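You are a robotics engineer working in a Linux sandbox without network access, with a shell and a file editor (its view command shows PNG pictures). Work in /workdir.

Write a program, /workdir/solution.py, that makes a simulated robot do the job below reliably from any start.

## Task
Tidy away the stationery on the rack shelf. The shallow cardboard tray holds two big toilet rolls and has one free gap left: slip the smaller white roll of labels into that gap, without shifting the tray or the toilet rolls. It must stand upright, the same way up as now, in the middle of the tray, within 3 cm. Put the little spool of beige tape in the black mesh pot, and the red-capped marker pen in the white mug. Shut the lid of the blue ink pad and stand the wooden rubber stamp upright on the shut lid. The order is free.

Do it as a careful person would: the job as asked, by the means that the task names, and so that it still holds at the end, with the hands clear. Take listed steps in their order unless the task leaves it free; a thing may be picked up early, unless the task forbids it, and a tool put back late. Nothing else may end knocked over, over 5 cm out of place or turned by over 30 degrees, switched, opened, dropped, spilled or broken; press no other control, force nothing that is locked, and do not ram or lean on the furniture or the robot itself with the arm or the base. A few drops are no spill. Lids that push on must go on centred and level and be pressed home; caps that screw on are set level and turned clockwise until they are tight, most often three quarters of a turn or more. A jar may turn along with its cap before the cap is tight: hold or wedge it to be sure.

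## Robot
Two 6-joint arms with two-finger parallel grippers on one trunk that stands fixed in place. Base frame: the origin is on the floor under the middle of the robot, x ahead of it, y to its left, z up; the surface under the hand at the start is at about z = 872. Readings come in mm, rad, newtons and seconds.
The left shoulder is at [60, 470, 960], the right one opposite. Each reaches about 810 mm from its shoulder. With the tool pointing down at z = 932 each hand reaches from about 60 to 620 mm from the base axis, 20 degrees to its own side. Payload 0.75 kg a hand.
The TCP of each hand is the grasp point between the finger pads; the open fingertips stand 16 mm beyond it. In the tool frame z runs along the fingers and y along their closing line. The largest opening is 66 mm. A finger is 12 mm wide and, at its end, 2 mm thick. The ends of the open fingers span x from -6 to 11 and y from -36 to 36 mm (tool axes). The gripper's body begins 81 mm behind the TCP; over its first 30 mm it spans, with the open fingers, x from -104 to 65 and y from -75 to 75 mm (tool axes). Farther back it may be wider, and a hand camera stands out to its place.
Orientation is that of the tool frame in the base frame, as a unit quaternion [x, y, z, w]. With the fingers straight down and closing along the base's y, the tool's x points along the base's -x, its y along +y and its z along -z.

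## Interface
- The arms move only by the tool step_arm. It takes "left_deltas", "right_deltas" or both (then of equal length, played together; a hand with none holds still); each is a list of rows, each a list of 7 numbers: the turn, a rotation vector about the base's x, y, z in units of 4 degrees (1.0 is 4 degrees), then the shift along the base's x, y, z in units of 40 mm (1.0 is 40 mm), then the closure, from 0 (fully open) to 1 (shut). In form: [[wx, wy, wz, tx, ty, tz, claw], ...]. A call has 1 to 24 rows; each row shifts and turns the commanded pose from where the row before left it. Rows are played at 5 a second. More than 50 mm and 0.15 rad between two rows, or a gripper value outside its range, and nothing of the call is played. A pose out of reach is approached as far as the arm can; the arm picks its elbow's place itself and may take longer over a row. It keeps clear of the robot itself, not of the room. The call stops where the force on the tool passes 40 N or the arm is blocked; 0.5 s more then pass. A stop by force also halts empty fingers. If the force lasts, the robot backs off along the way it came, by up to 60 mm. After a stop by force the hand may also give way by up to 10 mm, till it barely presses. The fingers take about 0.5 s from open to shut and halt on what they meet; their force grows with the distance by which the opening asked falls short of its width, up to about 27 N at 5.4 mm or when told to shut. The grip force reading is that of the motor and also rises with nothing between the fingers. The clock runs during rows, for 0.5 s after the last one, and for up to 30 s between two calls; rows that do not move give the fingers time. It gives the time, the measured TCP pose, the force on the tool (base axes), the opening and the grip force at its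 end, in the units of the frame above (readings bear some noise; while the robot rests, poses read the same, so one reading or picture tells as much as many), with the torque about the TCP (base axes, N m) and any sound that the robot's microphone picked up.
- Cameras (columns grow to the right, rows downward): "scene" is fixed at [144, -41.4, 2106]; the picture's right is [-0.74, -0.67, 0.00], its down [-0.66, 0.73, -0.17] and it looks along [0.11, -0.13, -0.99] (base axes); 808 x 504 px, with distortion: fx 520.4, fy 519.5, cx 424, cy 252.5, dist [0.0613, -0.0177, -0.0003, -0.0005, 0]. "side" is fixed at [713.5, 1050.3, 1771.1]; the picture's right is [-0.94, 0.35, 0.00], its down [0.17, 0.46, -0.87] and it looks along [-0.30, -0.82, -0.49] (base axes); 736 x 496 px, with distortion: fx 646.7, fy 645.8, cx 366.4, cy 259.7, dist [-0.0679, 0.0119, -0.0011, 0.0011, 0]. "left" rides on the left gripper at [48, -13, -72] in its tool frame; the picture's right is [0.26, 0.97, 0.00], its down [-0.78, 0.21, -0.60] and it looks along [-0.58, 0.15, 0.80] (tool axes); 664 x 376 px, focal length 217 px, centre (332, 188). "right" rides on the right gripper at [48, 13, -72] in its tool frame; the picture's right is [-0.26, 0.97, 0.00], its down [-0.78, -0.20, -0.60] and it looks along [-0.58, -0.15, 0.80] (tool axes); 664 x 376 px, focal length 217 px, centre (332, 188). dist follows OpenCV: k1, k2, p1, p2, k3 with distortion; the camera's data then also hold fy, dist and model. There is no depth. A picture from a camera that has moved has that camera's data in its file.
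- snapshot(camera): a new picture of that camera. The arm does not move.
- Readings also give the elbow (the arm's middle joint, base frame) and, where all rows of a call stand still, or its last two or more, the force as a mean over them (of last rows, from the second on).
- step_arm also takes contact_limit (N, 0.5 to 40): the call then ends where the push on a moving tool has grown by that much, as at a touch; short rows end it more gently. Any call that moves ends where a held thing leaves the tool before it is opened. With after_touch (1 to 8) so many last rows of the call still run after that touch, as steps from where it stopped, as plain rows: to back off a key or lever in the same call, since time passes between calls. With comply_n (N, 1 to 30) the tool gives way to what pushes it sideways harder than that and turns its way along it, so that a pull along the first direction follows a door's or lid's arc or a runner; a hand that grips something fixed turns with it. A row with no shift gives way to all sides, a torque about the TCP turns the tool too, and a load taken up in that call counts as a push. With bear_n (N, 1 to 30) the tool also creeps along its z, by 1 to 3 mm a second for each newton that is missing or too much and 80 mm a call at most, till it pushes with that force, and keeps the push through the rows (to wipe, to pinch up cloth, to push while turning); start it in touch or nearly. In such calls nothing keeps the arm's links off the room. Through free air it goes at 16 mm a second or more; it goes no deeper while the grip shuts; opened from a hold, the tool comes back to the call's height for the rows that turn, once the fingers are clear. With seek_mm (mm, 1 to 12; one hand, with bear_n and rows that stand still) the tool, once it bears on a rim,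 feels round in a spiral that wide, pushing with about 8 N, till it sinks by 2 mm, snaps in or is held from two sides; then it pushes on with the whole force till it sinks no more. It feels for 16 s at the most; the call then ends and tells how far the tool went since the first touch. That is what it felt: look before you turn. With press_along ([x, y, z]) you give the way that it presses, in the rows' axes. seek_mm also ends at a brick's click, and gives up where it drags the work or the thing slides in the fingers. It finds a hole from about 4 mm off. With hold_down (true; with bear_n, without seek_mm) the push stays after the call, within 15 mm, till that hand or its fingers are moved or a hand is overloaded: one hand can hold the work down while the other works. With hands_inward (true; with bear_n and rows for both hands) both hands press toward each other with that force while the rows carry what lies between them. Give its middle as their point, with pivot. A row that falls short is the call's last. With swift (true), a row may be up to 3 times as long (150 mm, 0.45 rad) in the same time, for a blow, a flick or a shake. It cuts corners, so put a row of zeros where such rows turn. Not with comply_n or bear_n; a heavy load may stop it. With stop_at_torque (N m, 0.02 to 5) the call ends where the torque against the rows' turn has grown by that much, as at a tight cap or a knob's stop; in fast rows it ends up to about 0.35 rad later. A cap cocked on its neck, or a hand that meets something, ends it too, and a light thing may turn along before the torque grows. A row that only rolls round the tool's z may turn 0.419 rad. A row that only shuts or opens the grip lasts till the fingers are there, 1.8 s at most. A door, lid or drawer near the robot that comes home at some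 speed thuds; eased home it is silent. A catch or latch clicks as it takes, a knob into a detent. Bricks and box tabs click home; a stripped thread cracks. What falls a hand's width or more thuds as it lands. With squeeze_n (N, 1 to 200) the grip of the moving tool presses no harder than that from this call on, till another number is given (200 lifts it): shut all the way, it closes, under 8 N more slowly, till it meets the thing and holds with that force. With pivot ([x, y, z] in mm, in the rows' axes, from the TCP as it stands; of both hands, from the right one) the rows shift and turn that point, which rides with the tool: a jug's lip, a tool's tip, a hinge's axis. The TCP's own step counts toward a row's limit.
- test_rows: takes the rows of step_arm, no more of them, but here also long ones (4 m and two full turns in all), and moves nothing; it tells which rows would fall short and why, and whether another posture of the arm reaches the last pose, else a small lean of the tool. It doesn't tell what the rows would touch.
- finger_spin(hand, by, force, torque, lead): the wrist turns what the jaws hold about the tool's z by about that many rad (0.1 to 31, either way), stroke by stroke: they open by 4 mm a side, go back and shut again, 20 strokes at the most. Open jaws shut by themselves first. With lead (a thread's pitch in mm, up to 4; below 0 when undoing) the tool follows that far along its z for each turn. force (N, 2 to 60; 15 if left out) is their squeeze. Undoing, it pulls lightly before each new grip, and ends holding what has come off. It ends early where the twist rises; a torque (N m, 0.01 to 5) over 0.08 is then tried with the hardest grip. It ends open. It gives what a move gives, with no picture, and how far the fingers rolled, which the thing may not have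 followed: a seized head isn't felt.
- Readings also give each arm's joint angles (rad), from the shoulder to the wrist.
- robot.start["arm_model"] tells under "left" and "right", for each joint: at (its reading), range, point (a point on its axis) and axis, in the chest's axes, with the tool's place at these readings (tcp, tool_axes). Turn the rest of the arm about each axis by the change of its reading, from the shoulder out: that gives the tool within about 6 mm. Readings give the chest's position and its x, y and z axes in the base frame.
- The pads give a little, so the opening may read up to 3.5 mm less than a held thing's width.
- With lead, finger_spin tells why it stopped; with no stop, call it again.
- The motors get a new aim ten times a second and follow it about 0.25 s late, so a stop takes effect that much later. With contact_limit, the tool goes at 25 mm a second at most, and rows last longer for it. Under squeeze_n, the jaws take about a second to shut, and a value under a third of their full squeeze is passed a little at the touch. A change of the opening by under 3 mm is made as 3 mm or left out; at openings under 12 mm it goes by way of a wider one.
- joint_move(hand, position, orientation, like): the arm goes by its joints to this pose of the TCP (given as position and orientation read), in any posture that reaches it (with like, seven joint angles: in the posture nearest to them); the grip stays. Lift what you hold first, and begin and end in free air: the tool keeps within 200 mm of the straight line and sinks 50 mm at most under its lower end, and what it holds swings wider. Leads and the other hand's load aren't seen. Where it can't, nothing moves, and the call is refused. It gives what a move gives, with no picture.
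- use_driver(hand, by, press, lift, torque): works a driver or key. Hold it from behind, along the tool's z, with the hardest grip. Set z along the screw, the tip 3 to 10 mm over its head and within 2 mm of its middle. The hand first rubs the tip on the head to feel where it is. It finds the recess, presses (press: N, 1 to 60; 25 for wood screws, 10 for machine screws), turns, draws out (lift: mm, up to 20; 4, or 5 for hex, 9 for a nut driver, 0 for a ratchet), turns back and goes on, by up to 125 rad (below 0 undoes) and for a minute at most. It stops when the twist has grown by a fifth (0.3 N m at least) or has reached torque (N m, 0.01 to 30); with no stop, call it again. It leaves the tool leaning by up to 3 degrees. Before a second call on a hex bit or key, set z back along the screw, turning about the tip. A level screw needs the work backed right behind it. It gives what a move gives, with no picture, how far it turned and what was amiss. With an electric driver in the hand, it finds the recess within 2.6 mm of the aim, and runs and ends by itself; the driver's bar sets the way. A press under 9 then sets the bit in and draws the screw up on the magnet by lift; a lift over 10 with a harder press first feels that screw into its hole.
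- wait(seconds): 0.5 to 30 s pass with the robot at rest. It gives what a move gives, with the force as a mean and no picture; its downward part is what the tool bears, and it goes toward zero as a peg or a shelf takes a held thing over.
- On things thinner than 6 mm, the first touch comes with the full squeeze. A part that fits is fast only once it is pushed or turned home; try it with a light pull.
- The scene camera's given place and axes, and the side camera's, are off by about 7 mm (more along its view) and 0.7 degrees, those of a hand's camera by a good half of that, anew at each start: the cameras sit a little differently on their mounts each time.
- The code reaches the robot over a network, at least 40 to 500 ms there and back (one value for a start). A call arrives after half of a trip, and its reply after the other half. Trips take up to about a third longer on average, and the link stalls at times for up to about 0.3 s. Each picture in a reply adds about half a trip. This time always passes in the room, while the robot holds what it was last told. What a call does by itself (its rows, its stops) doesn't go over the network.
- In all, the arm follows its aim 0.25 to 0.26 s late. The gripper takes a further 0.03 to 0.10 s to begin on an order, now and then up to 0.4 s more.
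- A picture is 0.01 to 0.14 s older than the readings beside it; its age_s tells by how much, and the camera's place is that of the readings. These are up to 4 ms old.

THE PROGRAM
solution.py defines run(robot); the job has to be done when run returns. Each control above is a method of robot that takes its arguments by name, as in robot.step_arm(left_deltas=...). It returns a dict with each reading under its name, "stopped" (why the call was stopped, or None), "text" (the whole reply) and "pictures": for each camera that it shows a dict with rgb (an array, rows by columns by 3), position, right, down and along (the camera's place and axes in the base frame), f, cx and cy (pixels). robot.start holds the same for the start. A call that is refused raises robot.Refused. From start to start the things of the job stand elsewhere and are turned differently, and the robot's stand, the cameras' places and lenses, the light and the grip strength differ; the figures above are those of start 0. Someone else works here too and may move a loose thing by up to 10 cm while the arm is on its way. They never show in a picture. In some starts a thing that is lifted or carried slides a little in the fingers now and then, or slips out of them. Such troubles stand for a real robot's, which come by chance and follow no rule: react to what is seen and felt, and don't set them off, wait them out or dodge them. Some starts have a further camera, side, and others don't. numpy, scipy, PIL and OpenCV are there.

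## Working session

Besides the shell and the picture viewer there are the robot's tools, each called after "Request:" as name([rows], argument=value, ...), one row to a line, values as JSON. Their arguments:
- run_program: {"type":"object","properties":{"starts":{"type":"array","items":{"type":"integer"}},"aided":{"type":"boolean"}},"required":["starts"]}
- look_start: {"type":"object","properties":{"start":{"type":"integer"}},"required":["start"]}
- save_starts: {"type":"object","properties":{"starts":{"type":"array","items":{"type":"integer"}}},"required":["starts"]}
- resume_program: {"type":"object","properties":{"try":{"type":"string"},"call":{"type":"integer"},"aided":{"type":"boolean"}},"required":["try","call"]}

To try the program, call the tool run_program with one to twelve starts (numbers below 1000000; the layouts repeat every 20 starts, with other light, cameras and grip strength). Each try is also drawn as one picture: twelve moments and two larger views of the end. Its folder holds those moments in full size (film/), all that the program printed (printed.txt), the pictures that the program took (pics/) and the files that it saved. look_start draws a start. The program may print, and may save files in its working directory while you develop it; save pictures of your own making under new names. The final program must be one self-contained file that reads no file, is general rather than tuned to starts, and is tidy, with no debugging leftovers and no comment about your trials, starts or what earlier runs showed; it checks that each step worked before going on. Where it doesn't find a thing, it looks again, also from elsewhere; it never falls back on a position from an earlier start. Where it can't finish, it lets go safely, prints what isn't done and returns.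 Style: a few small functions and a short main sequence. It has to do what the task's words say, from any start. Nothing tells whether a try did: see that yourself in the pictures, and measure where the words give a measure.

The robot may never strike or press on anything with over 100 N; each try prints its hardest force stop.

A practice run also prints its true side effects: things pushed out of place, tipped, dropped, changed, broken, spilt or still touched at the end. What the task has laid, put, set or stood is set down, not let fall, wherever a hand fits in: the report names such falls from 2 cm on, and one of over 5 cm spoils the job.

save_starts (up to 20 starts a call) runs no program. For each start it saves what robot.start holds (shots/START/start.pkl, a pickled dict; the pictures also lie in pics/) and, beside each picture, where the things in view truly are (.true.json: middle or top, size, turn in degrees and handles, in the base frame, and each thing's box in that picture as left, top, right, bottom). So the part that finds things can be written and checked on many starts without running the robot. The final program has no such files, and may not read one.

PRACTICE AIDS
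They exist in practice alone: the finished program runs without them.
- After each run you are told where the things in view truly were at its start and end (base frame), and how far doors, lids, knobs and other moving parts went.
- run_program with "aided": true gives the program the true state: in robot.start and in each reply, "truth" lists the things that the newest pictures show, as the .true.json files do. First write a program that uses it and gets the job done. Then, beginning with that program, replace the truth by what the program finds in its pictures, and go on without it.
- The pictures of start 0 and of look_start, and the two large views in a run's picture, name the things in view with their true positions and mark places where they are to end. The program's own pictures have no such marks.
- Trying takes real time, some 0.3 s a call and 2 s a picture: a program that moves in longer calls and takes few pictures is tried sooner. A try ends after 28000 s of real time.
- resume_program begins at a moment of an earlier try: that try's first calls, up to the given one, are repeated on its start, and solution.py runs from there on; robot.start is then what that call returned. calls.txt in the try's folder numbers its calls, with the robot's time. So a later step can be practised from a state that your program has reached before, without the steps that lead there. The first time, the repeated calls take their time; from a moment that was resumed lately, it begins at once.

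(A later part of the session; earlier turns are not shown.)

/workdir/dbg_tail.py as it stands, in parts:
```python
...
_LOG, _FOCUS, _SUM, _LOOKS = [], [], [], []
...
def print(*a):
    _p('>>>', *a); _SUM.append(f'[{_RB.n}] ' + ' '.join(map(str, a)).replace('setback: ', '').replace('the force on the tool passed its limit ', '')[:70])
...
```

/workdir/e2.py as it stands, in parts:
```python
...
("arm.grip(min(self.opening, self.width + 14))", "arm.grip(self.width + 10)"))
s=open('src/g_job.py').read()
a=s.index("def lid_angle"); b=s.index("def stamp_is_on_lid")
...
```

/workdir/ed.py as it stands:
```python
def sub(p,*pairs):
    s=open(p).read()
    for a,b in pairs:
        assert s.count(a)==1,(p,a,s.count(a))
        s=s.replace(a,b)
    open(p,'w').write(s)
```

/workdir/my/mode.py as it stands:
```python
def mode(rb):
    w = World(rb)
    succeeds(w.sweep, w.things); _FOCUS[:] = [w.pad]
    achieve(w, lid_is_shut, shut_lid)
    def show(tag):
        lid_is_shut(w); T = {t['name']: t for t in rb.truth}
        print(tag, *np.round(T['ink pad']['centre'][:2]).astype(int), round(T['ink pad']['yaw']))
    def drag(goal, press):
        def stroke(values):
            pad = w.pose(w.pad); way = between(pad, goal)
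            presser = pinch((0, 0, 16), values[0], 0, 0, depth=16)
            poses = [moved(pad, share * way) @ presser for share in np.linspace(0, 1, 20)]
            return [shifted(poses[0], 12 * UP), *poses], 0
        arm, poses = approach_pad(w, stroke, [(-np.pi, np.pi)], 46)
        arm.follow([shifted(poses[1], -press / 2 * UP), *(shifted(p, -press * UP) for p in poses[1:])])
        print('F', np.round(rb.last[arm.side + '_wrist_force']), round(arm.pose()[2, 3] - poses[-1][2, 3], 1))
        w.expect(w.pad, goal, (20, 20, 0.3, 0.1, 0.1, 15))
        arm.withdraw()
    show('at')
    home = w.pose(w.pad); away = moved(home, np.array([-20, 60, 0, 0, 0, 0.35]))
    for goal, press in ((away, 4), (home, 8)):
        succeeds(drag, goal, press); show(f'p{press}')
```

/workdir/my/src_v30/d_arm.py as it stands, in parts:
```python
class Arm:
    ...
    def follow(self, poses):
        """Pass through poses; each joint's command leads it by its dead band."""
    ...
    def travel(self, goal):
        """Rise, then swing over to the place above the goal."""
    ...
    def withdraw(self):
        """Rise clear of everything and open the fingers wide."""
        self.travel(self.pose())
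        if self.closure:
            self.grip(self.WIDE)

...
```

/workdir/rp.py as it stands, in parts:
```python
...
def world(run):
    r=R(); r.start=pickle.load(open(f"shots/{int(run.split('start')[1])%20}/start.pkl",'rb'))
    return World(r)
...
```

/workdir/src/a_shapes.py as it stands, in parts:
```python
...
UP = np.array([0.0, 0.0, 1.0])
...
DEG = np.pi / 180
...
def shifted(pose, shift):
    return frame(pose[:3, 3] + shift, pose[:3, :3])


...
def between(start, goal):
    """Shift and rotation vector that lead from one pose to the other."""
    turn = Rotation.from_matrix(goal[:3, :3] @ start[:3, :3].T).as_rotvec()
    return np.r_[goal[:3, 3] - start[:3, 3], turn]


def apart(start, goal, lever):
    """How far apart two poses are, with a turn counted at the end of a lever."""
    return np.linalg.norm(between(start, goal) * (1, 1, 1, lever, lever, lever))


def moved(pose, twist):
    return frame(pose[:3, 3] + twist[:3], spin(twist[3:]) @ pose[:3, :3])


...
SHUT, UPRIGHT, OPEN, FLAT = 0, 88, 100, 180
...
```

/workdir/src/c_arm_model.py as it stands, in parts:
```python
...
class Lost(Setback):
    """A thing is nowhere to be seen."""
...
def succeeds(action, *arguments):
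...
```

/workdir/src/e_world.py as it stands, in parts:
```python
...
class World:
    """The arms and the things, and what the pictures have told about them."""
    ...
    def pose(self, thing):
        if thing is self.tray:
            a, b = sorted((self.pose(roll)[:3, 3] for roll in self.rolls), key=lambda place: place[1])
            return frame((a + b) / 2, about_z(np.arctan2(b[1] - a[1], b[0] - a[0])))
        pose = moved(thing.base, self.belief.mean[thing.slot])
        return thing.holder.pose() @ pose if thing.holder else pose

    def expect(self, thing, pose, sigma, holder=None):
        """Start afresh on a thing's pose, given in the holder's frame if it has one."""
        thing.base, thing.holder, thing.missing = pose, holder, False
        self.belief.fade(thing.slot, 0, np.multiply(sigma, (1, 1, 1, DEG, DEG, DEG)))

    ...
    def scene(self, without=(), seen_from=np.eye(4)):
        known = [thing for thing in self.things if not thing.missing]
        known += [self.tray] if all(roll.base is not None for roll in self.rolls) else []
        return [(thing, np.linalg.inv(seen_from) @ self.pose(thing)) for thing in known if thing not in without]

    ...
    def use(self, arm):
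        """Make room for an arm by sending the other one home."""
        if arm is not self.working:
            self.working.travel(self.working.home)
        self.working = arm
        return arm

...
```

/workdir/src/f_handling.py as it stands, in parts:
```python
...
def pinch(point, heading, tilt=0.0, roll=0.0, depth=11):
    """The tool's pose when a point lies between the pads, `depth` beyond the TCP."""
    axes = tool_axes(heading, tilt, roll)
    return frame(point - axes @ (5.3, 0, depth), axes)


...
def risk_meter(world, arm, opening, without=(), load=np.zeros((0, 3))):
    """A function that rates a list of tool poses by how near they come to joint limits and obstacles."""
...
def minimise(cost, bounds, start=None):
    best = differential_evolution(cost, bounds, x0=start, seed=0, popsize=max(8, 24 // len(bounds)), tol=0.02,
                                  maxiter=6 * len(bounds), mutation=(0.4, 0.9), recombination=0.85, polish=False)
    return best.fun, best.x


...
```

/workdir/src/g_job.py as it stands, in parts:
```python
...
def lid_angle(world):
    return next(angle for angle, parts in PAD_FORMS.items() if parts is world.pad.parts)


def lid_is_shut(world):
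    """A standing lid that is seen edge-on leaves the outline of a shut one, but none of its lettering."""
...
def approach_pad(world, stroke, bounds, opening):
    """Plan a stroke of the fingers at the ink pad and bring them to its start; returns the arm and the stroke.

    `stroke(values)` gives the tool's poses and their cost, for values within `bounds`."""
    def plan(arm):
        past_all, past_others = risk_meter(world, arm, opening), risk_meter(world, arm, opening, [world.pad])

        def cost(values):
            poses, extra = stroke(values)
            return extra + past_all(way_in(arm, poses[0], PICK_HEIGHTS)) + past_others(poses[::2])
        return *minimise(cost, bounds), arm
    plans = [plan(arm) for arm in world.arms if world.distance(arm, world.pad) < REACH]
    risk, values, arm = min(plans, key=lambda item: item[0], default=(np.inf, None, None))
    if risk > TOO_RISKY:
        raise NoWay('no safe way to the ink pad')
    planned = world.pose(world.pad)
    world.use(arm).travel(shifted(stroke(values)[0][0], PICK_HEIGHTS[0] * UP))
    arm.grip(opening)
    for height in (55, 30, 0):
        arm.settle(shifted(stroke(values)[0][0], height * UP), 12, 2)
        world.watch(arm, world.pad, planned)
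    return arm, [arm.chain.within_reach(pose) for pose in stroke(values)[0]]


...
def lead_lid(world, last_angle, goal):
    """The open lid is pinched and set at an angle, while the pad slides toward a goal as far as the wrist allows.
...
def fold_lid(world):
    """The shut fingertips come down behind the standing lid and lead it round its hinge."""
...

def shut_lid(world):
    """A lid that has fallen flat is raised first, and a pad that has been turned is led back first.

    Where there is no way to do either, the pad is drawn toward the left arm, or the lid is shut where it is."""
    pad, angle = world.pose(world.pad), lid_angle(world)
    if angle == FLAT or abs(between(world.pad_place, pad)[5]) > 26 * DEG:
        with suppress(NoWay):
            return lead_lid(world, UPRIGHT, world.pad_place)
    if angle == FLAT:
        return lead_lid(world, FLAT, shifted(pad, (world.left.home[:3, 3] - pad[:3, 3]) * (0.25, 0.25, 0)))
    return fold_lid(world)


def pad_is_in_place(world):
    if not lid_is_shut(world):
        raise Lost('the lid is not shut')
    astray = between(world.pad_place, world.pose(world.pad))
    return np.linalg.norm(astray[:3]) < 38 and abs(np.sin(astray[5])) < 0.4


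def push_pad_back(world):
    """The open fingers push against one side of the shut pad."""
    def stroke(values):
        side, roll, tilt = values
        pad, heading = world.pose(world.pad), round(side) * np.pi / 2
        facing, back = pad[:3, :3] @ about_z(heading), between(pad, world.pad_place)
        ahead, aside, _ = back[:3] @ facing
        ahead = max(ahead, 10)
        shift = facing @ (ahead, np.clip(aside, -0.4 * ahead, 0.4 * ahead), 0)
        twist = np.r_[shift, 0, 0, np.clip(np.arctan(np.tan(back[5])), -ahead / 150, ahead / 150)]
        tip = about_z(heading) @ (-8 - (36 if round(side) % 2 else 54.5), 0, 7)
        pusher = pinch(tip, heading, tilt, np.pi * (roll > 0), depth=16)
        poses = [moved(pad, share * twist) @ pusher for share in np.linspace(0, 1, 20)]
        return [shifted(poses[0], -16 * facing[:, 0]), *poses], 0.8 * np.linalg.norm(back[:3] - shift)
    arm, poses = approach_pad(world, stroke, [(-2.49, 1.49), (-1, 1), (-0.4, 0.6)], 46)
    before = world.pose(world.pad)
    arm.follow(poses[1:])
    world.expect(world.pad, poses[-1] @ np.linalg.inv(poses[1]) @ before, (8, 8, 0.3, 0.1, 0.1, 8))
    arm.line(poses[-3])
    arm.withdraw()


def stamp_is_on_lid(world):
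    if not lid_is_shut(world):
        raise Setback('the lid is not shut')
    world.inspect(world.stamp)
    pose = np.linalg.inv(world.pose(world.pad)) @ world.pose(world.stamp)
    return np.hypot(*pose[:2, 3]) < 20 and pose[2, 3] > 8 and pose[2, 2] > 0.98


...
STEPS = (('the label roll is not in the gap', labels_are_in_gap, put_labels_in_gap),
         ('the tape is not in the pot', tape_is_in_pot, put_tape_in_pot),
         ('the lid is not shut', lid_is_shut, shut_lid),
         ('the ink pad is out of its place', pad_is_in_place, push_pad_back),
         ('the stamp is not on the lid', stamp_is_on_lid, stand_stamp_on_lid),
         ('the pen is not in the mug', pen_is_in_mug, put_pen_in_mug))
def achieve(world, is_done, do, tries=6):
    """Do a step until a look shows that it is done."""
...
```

```bash
cd /workdir && export OMP_NUM_THREADS=1 && python - <<'EOF'
from ed import sub
s=open('src/g_job.py').read()
a=s.index('def shut_lid(world):'); b=s.index('def stamp_is_on_lid(world):')
s=s[:a]+'''def shut_lid(world):
    """A lid that has fallen flat is raised first, and a pad that has been turned far is led back first.

    Where there is no way to raise or fold the lid, the pad is drawn toward the left arm."""
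    pad, angle = world.pose(world.pad), lid_angle(world)
    if angle == FLAT or abs(between(world.pad_place, pad)[5]) > 60 * DEG:
        with suppress(NoWay):
            return lead_lid(world, UPRIGHT, world.pad_place)
    if angle != FLAT:
        with suppress(NoWay):
            return fold_lid(world)
    return lead_lid(world, angle, shifted(pad, (world.left.home[:3, 3] - pad[:3, 3]) * (0.25, 0.25, 0)))


def way_back(world):
    """The twist that takes the shut pad to its first place; its outline does not tell front from back."""
    way = between(world.pose(world.pad), world.pad_place)
    return np.r_[way[:2], 0, 0, 0, np.arctan(np.tan(way[5]))]


def pad_is_in_place(world):
    if not lid_is_shut(world):
        raise Lost('the lid is not shut')
    return np.linalg.norm(way_back(world)[:2]) < 35 and abs(way_back(world)[5]) < 20 * DEG


def draw_pad_back(world):
    """The open fingertips bear lightly on the shut lid and take the pad along."""
    def stroke(values):
        along, heading, tilt, roll, share = values
        tips = along * (48 - 23 * abs(np.sin(heading))), 0, 11 + 5 * np.sin(tilt)
        pad, way, bearing = world.pose(world.pad), way_back(world), pinch(tips, heading, tilt, np.pi * (roll > 0), 16)
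        path = [moved(pad, k * way) @ bearing for k in np.linspace(0, share, 20)]
        cost = 3 * abs(along) + 10 * tilt + 30 * (1 - share)
        return [shifted(path[0], 15 * UP), shifted(path[0], 3 * UP), *path], cost
    arm, poses = approach_pad(world, stroke, [(-1, 1), (-np.pi, np.pi), (0, 0.6), (-1, 1), (0.3, 1)], 46)
    before = world.pose(world.pad)
    arm.follow(poses[1:])
    world.expect(world.pad, poses[-1] @ np.linalg.inv(poses[2]) @ before, (8, 8, 0.3, 0.1, 0.1, 8))
    arm.withdraw()


'''+s[b:]
open('src/g_job.py','w').write(s)
sub('src/g_job.py',('pad_is_in_place, push_pad_back','pad_is_in_place, draw_pad_back'),
('''risk_meter(world, arm, opening, [world.pad])
''','''risk_meter(world, arm, opening, moving)
'''),
('''        return *minimise(cost, bounds), arm
    plans =''','''        return *minimise(cost, bounds), arm
    planned = world.pose(world.pad)
    moving = [thing for thing, pose in world.scene() if apart(pose, planned, 0) < 40]
    plans ='''),
('''    planned = world.pose(world.pad)
    world.use(arm).travel(shifted(stroke''','''    world.use(arm).travel(shifted(stroke'''))
EOF
cat > my/mode_drag.py <<'EOF'
def mode(rb):
    w = World(rb)
    succeeds(w.sweep, w.things); _FOCUS[:] = [w.pad]
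    def show(tag):
        lid_is_shut(w); T = {t['name']: t for t in rb.truth}
        print(tag, *np.round(T['ink pad']['centre'][:2]).astype(int), round(T['ink pad']['yaw']), T.get('rubber stamp', {}).get('centre'))
    achieve(w, *STEPS[2][1:])
    home = w.pad_place
    w.pad_place = moved(home, np.array([-30, 70, 0, 0, 0, 0.9]))
    print(achieve(w, *STEPS[3][1:])); show('away')
    achieve(w, *STEPS[4][1:]); show('stamp')
    w.pad_place = home
    print(achieve(w, *STEPS[3][1:])); show('back')
    print(achieve(w, *STEPS[4][1:]))
EOF
cp my/mode_drag.py my/mode.py; ./build.sh dbg; awk 'length>120' src/*.py; sed -n '/^def approach_pad/,/^def lid_grasp/p' src/g_job.py
```

```text
1507 solution.py
def approach_pad(world, stroke, bounds, opening):
    """Plan a stroke of the fingers at the ink pad and bring them to its start; returns the arm and the stroke.

    `stroke(values)` gives the tool's poses and their cost, for values within `bounds`."""
    def plan(arm):
        past_all, past_others = risk_meter(world, arm, opening), risk_meter(world, arm, opening, moving)

        def cost(values):
            poses, extra = stroke(values)
            return extra + past_all(way_in(arm, poses[0], PICK_HEIGHTS)) + past_others(poses[::2])
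        return *minimise(cost, bounds), arm
    planned = world.pose(world.pad)
    moving = [thing for thing, pose in world.scene() if apart(pose, planned, 0) < 40]
    plans = [plan(arm) for arm in world.arms if world.distance(arm, world.pad) < REACH]
    risk, values, arm = min(plans, key=lambda item: item[0], default=(np.inf, None, None))
    if risk > TOO_RISKY:
        raise NoWay('no safe way to the ink pad')
    world.use(arm).travel(shifted(stroke(values)[0][0], PICK_HEIGHTS[0] * UP))
    arm.grip(opening)
    for height in (55, 30, 0):
        arm.settle(shifted(stroke(values)[0][0], height * UP), 12, 2)
        world.watch(arm, world.pad, planned)
    return arm, [arm.chain.within_reach(pose) for pose in stroke(values)[0]]


def lid_grasp(angle, side, roll, slant):
```

Request:
run_program(starts=[109,111,104,112], aided=true)

```text
start 109: the program ran to its end; ended at 445 s after 159 calls; force stops 0; side effects: none; picture: runs/051_start109/film.png
truly, at the start (base frame, mm): label roll middle [351.0, -288.0, 898.0], turned 152.0 degrees; delivery tray top [488.0, -250.0, 876.0], turned -90.0 degrees; tape roll on its spool middle [292.0, -182.0, 893.0], turned -174.0 degrees; pen pot middle [536.0, -17.0, 921.0], turned -125.0 degrees; marker pen middle [312.0, -447.0, 881.0], turned -171.0 degrees; mug middle [476.0, -497.0, 919.0], turned 29.0 degrees; ink pad lid middle [379.0, -1.0, 916.0], turned to 100.2 degrees (shut 0.0, open 180.0); rubber stamp middle [244.0, 1.0, 911.0], turned -93.0 degrees; ink pad middle [355.0, 42.0, 879.0], turned -151.0 degrees; toilet roll middle [488.0, -340.0, 925.0], turned -90.0 degrees; toilet roll middle [488.0, -160.0, 925.0], turned -90.0 degrees; cardboard tray middle [488.0, -250.0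, 887.0], turned -90.0 degrees; day pad pack middle [678.0, -250.0, 914.0], turned -87.0 degrees; family pad pack middle [637.0, 285.0, 924.0], turned -93.0 degrees
truly, at the end (base frame, mm): label roll middle [351.0, -288.0, 898.0], turned 152.0 degrees; delivery tray top [488.0, -250.0, 876.0], turned -90.0 degrees; tape roll on its spool middle [292.0, -182.0, 893.0], turned -174.0 degrees; pen pot middle [536.0, -17.0, 921.0], turned -125.0 degrees; marker pen middle [312.0, -447.0, 881.0], turned -171.0 degrees; mug middle [476.0, -497.0, 919.0], turned 29.0 degrees; ink pad lid middle [352.0, 56.0, 887.0], turned to -0.0 degrees (shut 0.0, open 180.0); rubber stamp middle [352.0, 54.0, 928.0], turned 49.0 degrees; ink pad middle [352.0, 56.0, 879.0], turned -132.0 degrees; toilet roll middle [488.0, -160.0, 925.0], turned -90.0 degrees; toilet roll middle [488.0, -340.0, 925.0], turned -90.0 degrees; cardboard tray middle [488.0, -250.0, 887.0], turned -90.0 degrees; night pad pack middle [693.0, 88.0, 912.0], turned -87.0 degrees; long pad pack middle [677.0, -106.0, 913.0], turned -92.0 degrees; family pad pack middle [637.0, 285.0, 924.0], turned -93.0 degrees; long pad pack middle [732.0, -108.0, 913.0], turned -93.0 degrees
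truly, parts that move: ink pad lid turns from 0 (shut) to 180 (open) degrees: 100.2 at the start, -0 to 180 on the way, -0 at the end; bench scale tare button slides from 0 (shut) to 2 (open) mm: -0 at the start, -0 to -0 on the way, -0 at the end; scanner power switch turns from -10 (shut) to 10 (open) degrees: -10 at the start, -10 to -10 on the way, -10 at the end
[28] the ink pad is not to be seen; [89] True; [91] away 325 106 -105 [244.0, 1.0, 911.0]; [135] stamp 325 106 -105 [327.0, 105.0, 928.0]; [153] True; [155] back 352 56 -132 [352.0, 54.0, 928.0]; [159] True | real 496

start 111: the program ran to its end; ended at 608 s after 201 calls; force stops 0; side effects: none; picture: runs/051_start111/film.png
truly, at the start (base frame, mm): label roll middle [288.0, -326.0, 898.0], turned -5.0 degrees; delivery tray top [470.0, -287.0, 876.0], turned -90.0 degrees; tape roll on its spool middle [279.0, -206.0, 893.0], turned 46.0 degrees; pen pot middle [554.0, -54.0, 921.0], turned -63.0 degrees; marker pen middle [386.0, -529.0, 881.0], turned -160.0 degrees; mug middle [630.0, -514.0, 919.0], turned 95.0 degrees; ink pad lid middle [464.0, 118.0, 916.0], turned to 100.2 degrees (shut 0.0, open 180.0); rubber stamp middle [340.0, -110.0, 911.0], turned -168.0 degrees; ink pad middle [510.0, 137.0, 879.0], turned 112.0 degrees; toilet roll middle [470.0, -197.0, 925.0], turned -90.0 degrees; toilet roll middle [470.0, -377.0, 925.0], turned -90.0 degrees; cardboard tray middle [470.0, -287.0, 887.0], turned -90.0 degrees; day pad pack middle [660.0, -288.0, 914.0], turned -87.0 degrees
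truly, at the end (base frame, mm): label roll middle [288.0, -326.0, 898.0], turned -5.0 degrees; delivery tray top [470.0, -287.0, 876.0], turned -90.0 degrees; tape roll on its spool middle [279.0, -206.0, 893.0], turned 46.0 degrees; pen pot middle [554.0, -54.0, 921.0], turned -63.0 degrees; marker pen middle [386.0, -529.0, 881.0], turned -160.0 degrees; mug middle [630.0, -514.0, 919.0], turned 95.0 degrees; ink pad lid middle [513.0, 142.0, 887.0], turned to -0.0 degrees (shut 0.0, open 180.0); rubber stamp middle [516.0, 145.0, 928.0], turned -67.0 degrees; ink pad middle [513.0, 142.0, 879.0], turned 114.0 degrees; family pad pack middle [619.0, 248.0, 924.0], turned -93.0 degrees; night pad pack middle [675.0, 51.0, 912.0], turned -87.0 degrees; family pad pack middle [701.0, 249.0, 924.0], turned -92.0 degrees; night pad pack middle [741.0, 42.0, 912.0], turned -89.0 degrees; toilet roll middle [470.0, -377.0, 925.0], turned -90.0 degrees; family pad pack middle [783.0, 249.0, 925.0], turned -92.0 degrees; night pad pack middle [807.0, 50.0, 913.0], turned -89.0 degrees
truly, parts that move: ink pad lid turns from 0 (shut) to 180 (open) degrees: 100.2 at the start, -0 to 100.2 on the way, -0 at the end; bench scale tare button slides from 0 (shut) to 2 (open) mm: -0 at the start, -0 to -0 on the way, -0 at the end
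[124] False; [126] away 470 189 124 [340.0, -110.0, 911.0]; [174] stamp 470 189 124 [473.0, 191.0, 928.0]; [195] True; [197] back 513 142 114 [516.0, 145.0, 928.0]; [201] True | real 643

start 104: the program ran to its end; ended at 314 s after 114 calls; force stops 0; side effects: none; picture: runs/051_start104/film.png
truly, at the start (base frame, mm): label roll middle [282.0, -330.0, 898.0], turned -145.0 degrees; delivery tray top [473.0, -306.0, 876.0], turned -91.0 degrees; tape roll on its spool middle [292.0, -196.0, 893.0], turned 164.0 degrees; pen pot middle [556.0, -24.0, 921.0], turned 170.0 degrees; marker pen middle [399.0, -560.0, 881.0], turned 138.0 degrees; mug middle [560.0, -551.0, 919.0], turned -36.0 degrees; ink pad lid middle [390.0, 105.0, 916.0], turned to 100.2 degrees (shut 0.0, open 180.0); rubber stamp middle [392.0, -70.0, 911.0], turned 170.0 degrees; ink pad middle [428.0, 74.0, 879.0], turned 50.0 degrees; toilet roll middle [472.0, -396.0, 925.0], turned -91.0 degrees; toilet roll middle [474.0, -216.0, 925.0], turned -91.0 degrees; cardboard tray middle [473.0, -306.0, 887.0], turned -91.0 degrees; day pad pack middle [660.0, -290.0, 914.0], turned -87.0 degrees
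truly, at the end (base frame, mm): label roll middle [282.0, -330.0, 898.0], turned -145.0 degrees; delivery tray top [473.0, -306.0, 876.0], turned -91.0 degrees; tape roll on its spool middle [292.0, -196.0, 893.0], turned 164.0 degrees; pen pot middle [556.0, -24.0, 921.0], turned 170.0 degrees; marker pen middle [399.0, -560.0, 881.0], turned 138.0 degrees; mug middle [560.0, -551.0, 919.0], turned -36.0 degrees; ink pad lid middle [426.0, 79.0, 887.0], turned to -0.0 degrees (shut 0.0, open 180.0); rubber stamp middle [427.0, 78.0, 928.0], turned 59.0 degrees; ink pad middle [426.0, 79.0, 879.0], turned 58.0 degrees; night pad pack middle [675.0, 49.0, 912.0], turned -87.0 degrees; family pad pack middle [619.0, 246.0, 924.0], turned -93.0 degrees; toilet roll middle [472.0, -396.0, 925.0], turned -91.0 degrees; toilet roll middle [474.0, -216.0, 925.0], turned -91.0 degrees; night pad pack middle [741.0, 40.0, 912.0], turned -89.0 degrees; family pad pack middle [701.0, 247.0, 924.0], turned -92.0 degrees; long pad pack middle [659.0, -146.0, 913.0], turned -92.0 degrees
truly, parts that move: ink pad lid turns from 0 (shut) to 180 (open) degrees: 100.2 at the start, -0 to 100.2 on the way, -0 at the end
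[44] True; [46] away 392 138 91 [392.0, -70.0, 911.0]; [90] stamp 392 138 91 [393.0, 138.0, 928.0]; [108] True; [110] back 426 79 58 [427.0, 78.0, 928.0]; [114] True | real 352

start 112: the program ran to its end; ended at 606 s after 182 calls; force stops 0; side effects: none; picture: runs/051_start112/film.png
truly, at the start (base frame, mm): label roll middle [308.0, -351.0, 898.0], turned 34.0 degrees; delivery tray top [484.0, -316.0, 876.0], turned -90.0 degrees; tape roll on its spool middle [262.0, -215.0, 893.0], turned -155.0 degrees; pen pot middle [545.0, -57.0, 921.0], turned 105.0 degrees; marker pen middle [362.0, -638.0, 881.0], turned 87.0 degrees; mug middle [558.0, -643.0, 919.0], turned -46.0 degrees; ink pad lid middle [482.0, 62.0, 916.0], turned to 100.2 degrees (shut 0.0, open 180.0); rubber stamp middle [291.0, -40.0, 911.0], turned 164.0 degrees; ink pad middle [478.0, 111.0, 879.0], turned -175.0 degrees; toilet roll middle [485.0, -226.0, 925.0], turned -90.0 degrees; toilet roll middle [483.0, -406.0, 925.0], turned -90.0 degrees; cardboard tray middle [484.0, -316.0, 887.0], turned -90.0 degrees
truly, at the end (base frame, mm): label roll middle [308.0, -351.0, 898.0], turned 34.0 degrees; delivery tray top [484.0, -316.0, 876.0], turned -90.0 degrees; tape roll on its spool middle [262.0, -215.0, 893.0], turned -155.0 degrees; pen pot middle [545.0, -57.0, 921.0], turned 105.0 degrees; marker pen middle [362.0, -638.0, 881.0], turned 87.0 degrees; mug middle [558.0, -643.0, 919.0], turned -46.0 degrees; ink pad lid middle [479.0, 110.0, 887.0], turned to -0.0 degrees (shut 0.0, open 180.0); rubber stamp middle [481.0, 110.0, 928.0], turned -174.0 degrees; ink pad middle [479.0, 110.0, 879.0], turned -173.0 degrees; family pad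 pack middle [619.0, 233.0, 924.0], turned -93.0 degrees; night pad pack middle [675.0, 36.0, 912.0], turned -87.0 degrees; family pad pack middle [701.0, 235.0, 924.0], turned -91.0 degrees; toilet roll middle [483.0, -406.0, 925.0], turned -90.0 degrees; night pad pack middle [741.0, 28.0, 912.0], turned -89.0 degrees; toilet roll middle [485.0, -226.0, 925.0], turned -90.0 degrees; long pad pack middle [659.0, -158.0, 913.0], turned -92.0 degrees
truly, parts that move: ink pad lid turns from 0 (shut) to 180 (open) degrees: 100.2 at the start, -0 to 100.2 on the way, -0 at the end
[113] False; [115] away 440 169 -149 [291.0, -40.0, 911.0]; [161] stamp 440 169 -149 [442.0, 169.0, 928.0]; [176] True; [178] back 479 110 -173 [481.0, 110.0, 928.0]; [182] True | real 679
```

```bash
cd /workdir && for r in 111 112; do grep -E "^\[|plan|T ink|>>>|settle" runs/051_start$r/dbg.txt | awk '/plan/{p=$0; print p; next} /w66/{w=$1" "$2; getline; print w, $0}' | cut -c1-120 | sed -n 4,34p; echo; done
```

```text
[15] l1         T ink  [510. 137. 879.] tilt 0/0 err [-4.   1.2 -0.1]
      plan 759.8 [0.89, 0.7, 1.41]
      plan 10.0 [0.26, 0.29, 2.79]
[30] l1         T ink  [512. 136. 879.] tilt 0/0 err [ 0.7  4.9 -0.2]
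[32] l1         T ink  [512. 136. 879.] tilt 0/0 err [ 0.9  5.  -0.1]
      plan 1573.9 [-1.0, -1.35, 0.6, 0.59, 0.31]
      plan 6.6 [0.01, -1.98, 0.35, 0.51, 1.0]
[49] l2         T ink  [474. 187. 879.] tilt 0/0 err [-0.6  5.2 -0. ]
      plan 2135.7 [-0.29, -0.97, 0.6, 0.13, 0.3]
      plan 2.9 [0.22, -2.27, 0.02, 0.43, 1.0]
[65] l3         T ink  [468. 190. 879.] tilt 0/0 err [-1.   5.9  0. ]
      plan 1942.5 [-0.98, -1.41, 0.6, 0.32, 0.3]
      plan 2.7 [0.22, -2.28, 0.0, 0.09, 1.0]
[79] l3         T ink  [469. 190. 879.] tilt 0/0 err [-1.7  5.7  0. ]
      plan 1946.0 [-1.0, -1.43, 0.6, 0.7, 0.31]
      plan 2.7 [0.2, -2.27, 0.01, 0.06, 1.0]
[94] l3         T ink  [469. 189. 879.] tilt 0/0 err [-1.7  6.3  0. ]
      plan 1983.7 [-0.89, -1.46, 0.6, 0.73, 0.35]
      plan 2.7 [0.2, -2.28, 0.02, 0.28, 1.0]
[110] l3         T ink  [469. 190. 879.] tilt 0/0 err [-2.2  5.8  0. ]
      plan 1944.8 [-0.98, -1.42, 0.6, 0.49, 0.3]
      plan 2.7 [0.2, -2.28, 0.01, 0.4, 1.0]
[124] l3         T ink  [470. 189. 879.] tilt 0/0 err [-2.5  6.5  0. ]
[126] l3         T ink  [470. 189. 879.] tilt 0/0 err [-2.1  6.8  0.1]
[128] l3         T ink  [470. 189. 879.] tilt 0/0 err [-1.9  6.5  0.1]
[131] r3         T ink  [470. 189. 879.] tilt 0/0 err [-1.6  7.1  0. ]
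[133] r3         T ink  [470. 189. 879.] tilt 0/0 err [-1.6  7.3  0. ]
      plan 3169.2 [-1.14]
      plan 3030.8 [-2.08]
      plan 2604.8 [-1.79]
      plan 3169.2 [-1.14]

      plan 143.8 [0.92, 0.7, 2.62]
      plan 35.4 [0.12, 0.38, 1.64]
[26] l2         T ink  [478. 111. 879.] tilt 0/0 err [-3.7  2.6 -0.4]
[28] l3         T ink  [478. 111. 879.] tilt 0/0 err [-3.7  2.5 -0.3]
      plan 187.1 [1.0, -2.44, 0.6, -0.25, 0.3]
      plan 2.9 [0.0, 2.99, 0.06, 0.36, 1.0]
[42] l3         T ink  [440. 166. 879.] tilt 0/0 err [-3.7  3.   0. ]
      plan 358.9 [1.0, -2.88, 0.6, 0.36, 0.3]
      plan 1.7 [-0.0, 0.3, 0.0, -0.73, 1.0]
[56] l3         T ink  [440. 166. 879.] tilt 0/0 err [-3.3  2.3  0. ]
      plan 384.6 [1.0, -2.42, 0.6, 0.95, 0.31]
      plan 1.7 [0.0, -0.12, 0.0, -0.59, 1.0]
[71] l3         T ink  [439. 168. 879.] tilt 0/0 err [-2.6  1.6  0. ]
      plan 350.4 [1.0, -2.89, 0.6, 0.44, 0.3]
      plan 1.7 [-0.0, 0.14, 0.0, -0.8, 1.0]
[85] l3         T ink  [439. 168. 879.] tilt 0/0 err [-2.6  1.3  0. ]
      plan 343.2 [1.0, -2.89, 0.6, 0.35, 0.3]
      plan 1.7 [-0.0, 0.83, 0.0, -0.54, 1.0]
[99] l3         T ink  [443. 166. 879.] tilt 0/0 err [-3.3  2.1  0. ]
      plan 320.3 [1.0, -2.91, 0.6, 0.51, 0.31]
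      plan 1.7 [-0.0, -0.36, 0.0, -0.07, 1.0]
[113] l3         T ink  [440. 169. 879.] tilt 0/0 err [-2.8  2.4  0. ]
[115] l3         T ink  [440. 169. 879.] tilt 0/0 err [-2.1  3.2  0.1]
[116] l3         T ink  [440. 169. 879.] tilt 0/0 err [-1.9  3.3  0.1]
[119] r3         T ink  [440. 169. 879.] tilt 0/0 err [-1.9  3.9  0.1]
[121] r3         T ink  [440. 169. 879.] tilt 0/0 err [-2.1  4.4  0.1]
      plan 2190.7 [-1.46]
      plan 1874.7 [-0.89]
      plan 0.9 [-0.0]
[125] l3 [128] l3 [289. -40. 960.] w56 1s: toil .38/.7 mug .29/.5 stam .79/1.0
      plan 0.9 [0.0]
```

```bash
cd /workdir && export OMP_NUM_THREADS=1 && python - <<'EOF'
from ed import sub
sub('src/g_job.py',('> 60 * DEG:','> 24 * DEG:'),('a pad that has been turned far is led','a pad that has been turned is led'),
('abs(way_back(world)[5]) < 20 * DEG','abs(way_back(world)[5]) < 26 * DEG'),
('along * (48 - 23 * abs','along * (48 - 28 * abs'),('(-1, 1), (0.3, 1)], 46)','(-1, 1), (0.3, 1)], 56)'))
EOF
rm my/mode.py; ./build.sh dbg; awk 'length>120' src/*.py; cp -r src my/src_v31
```

```text
1507 solution.py
```

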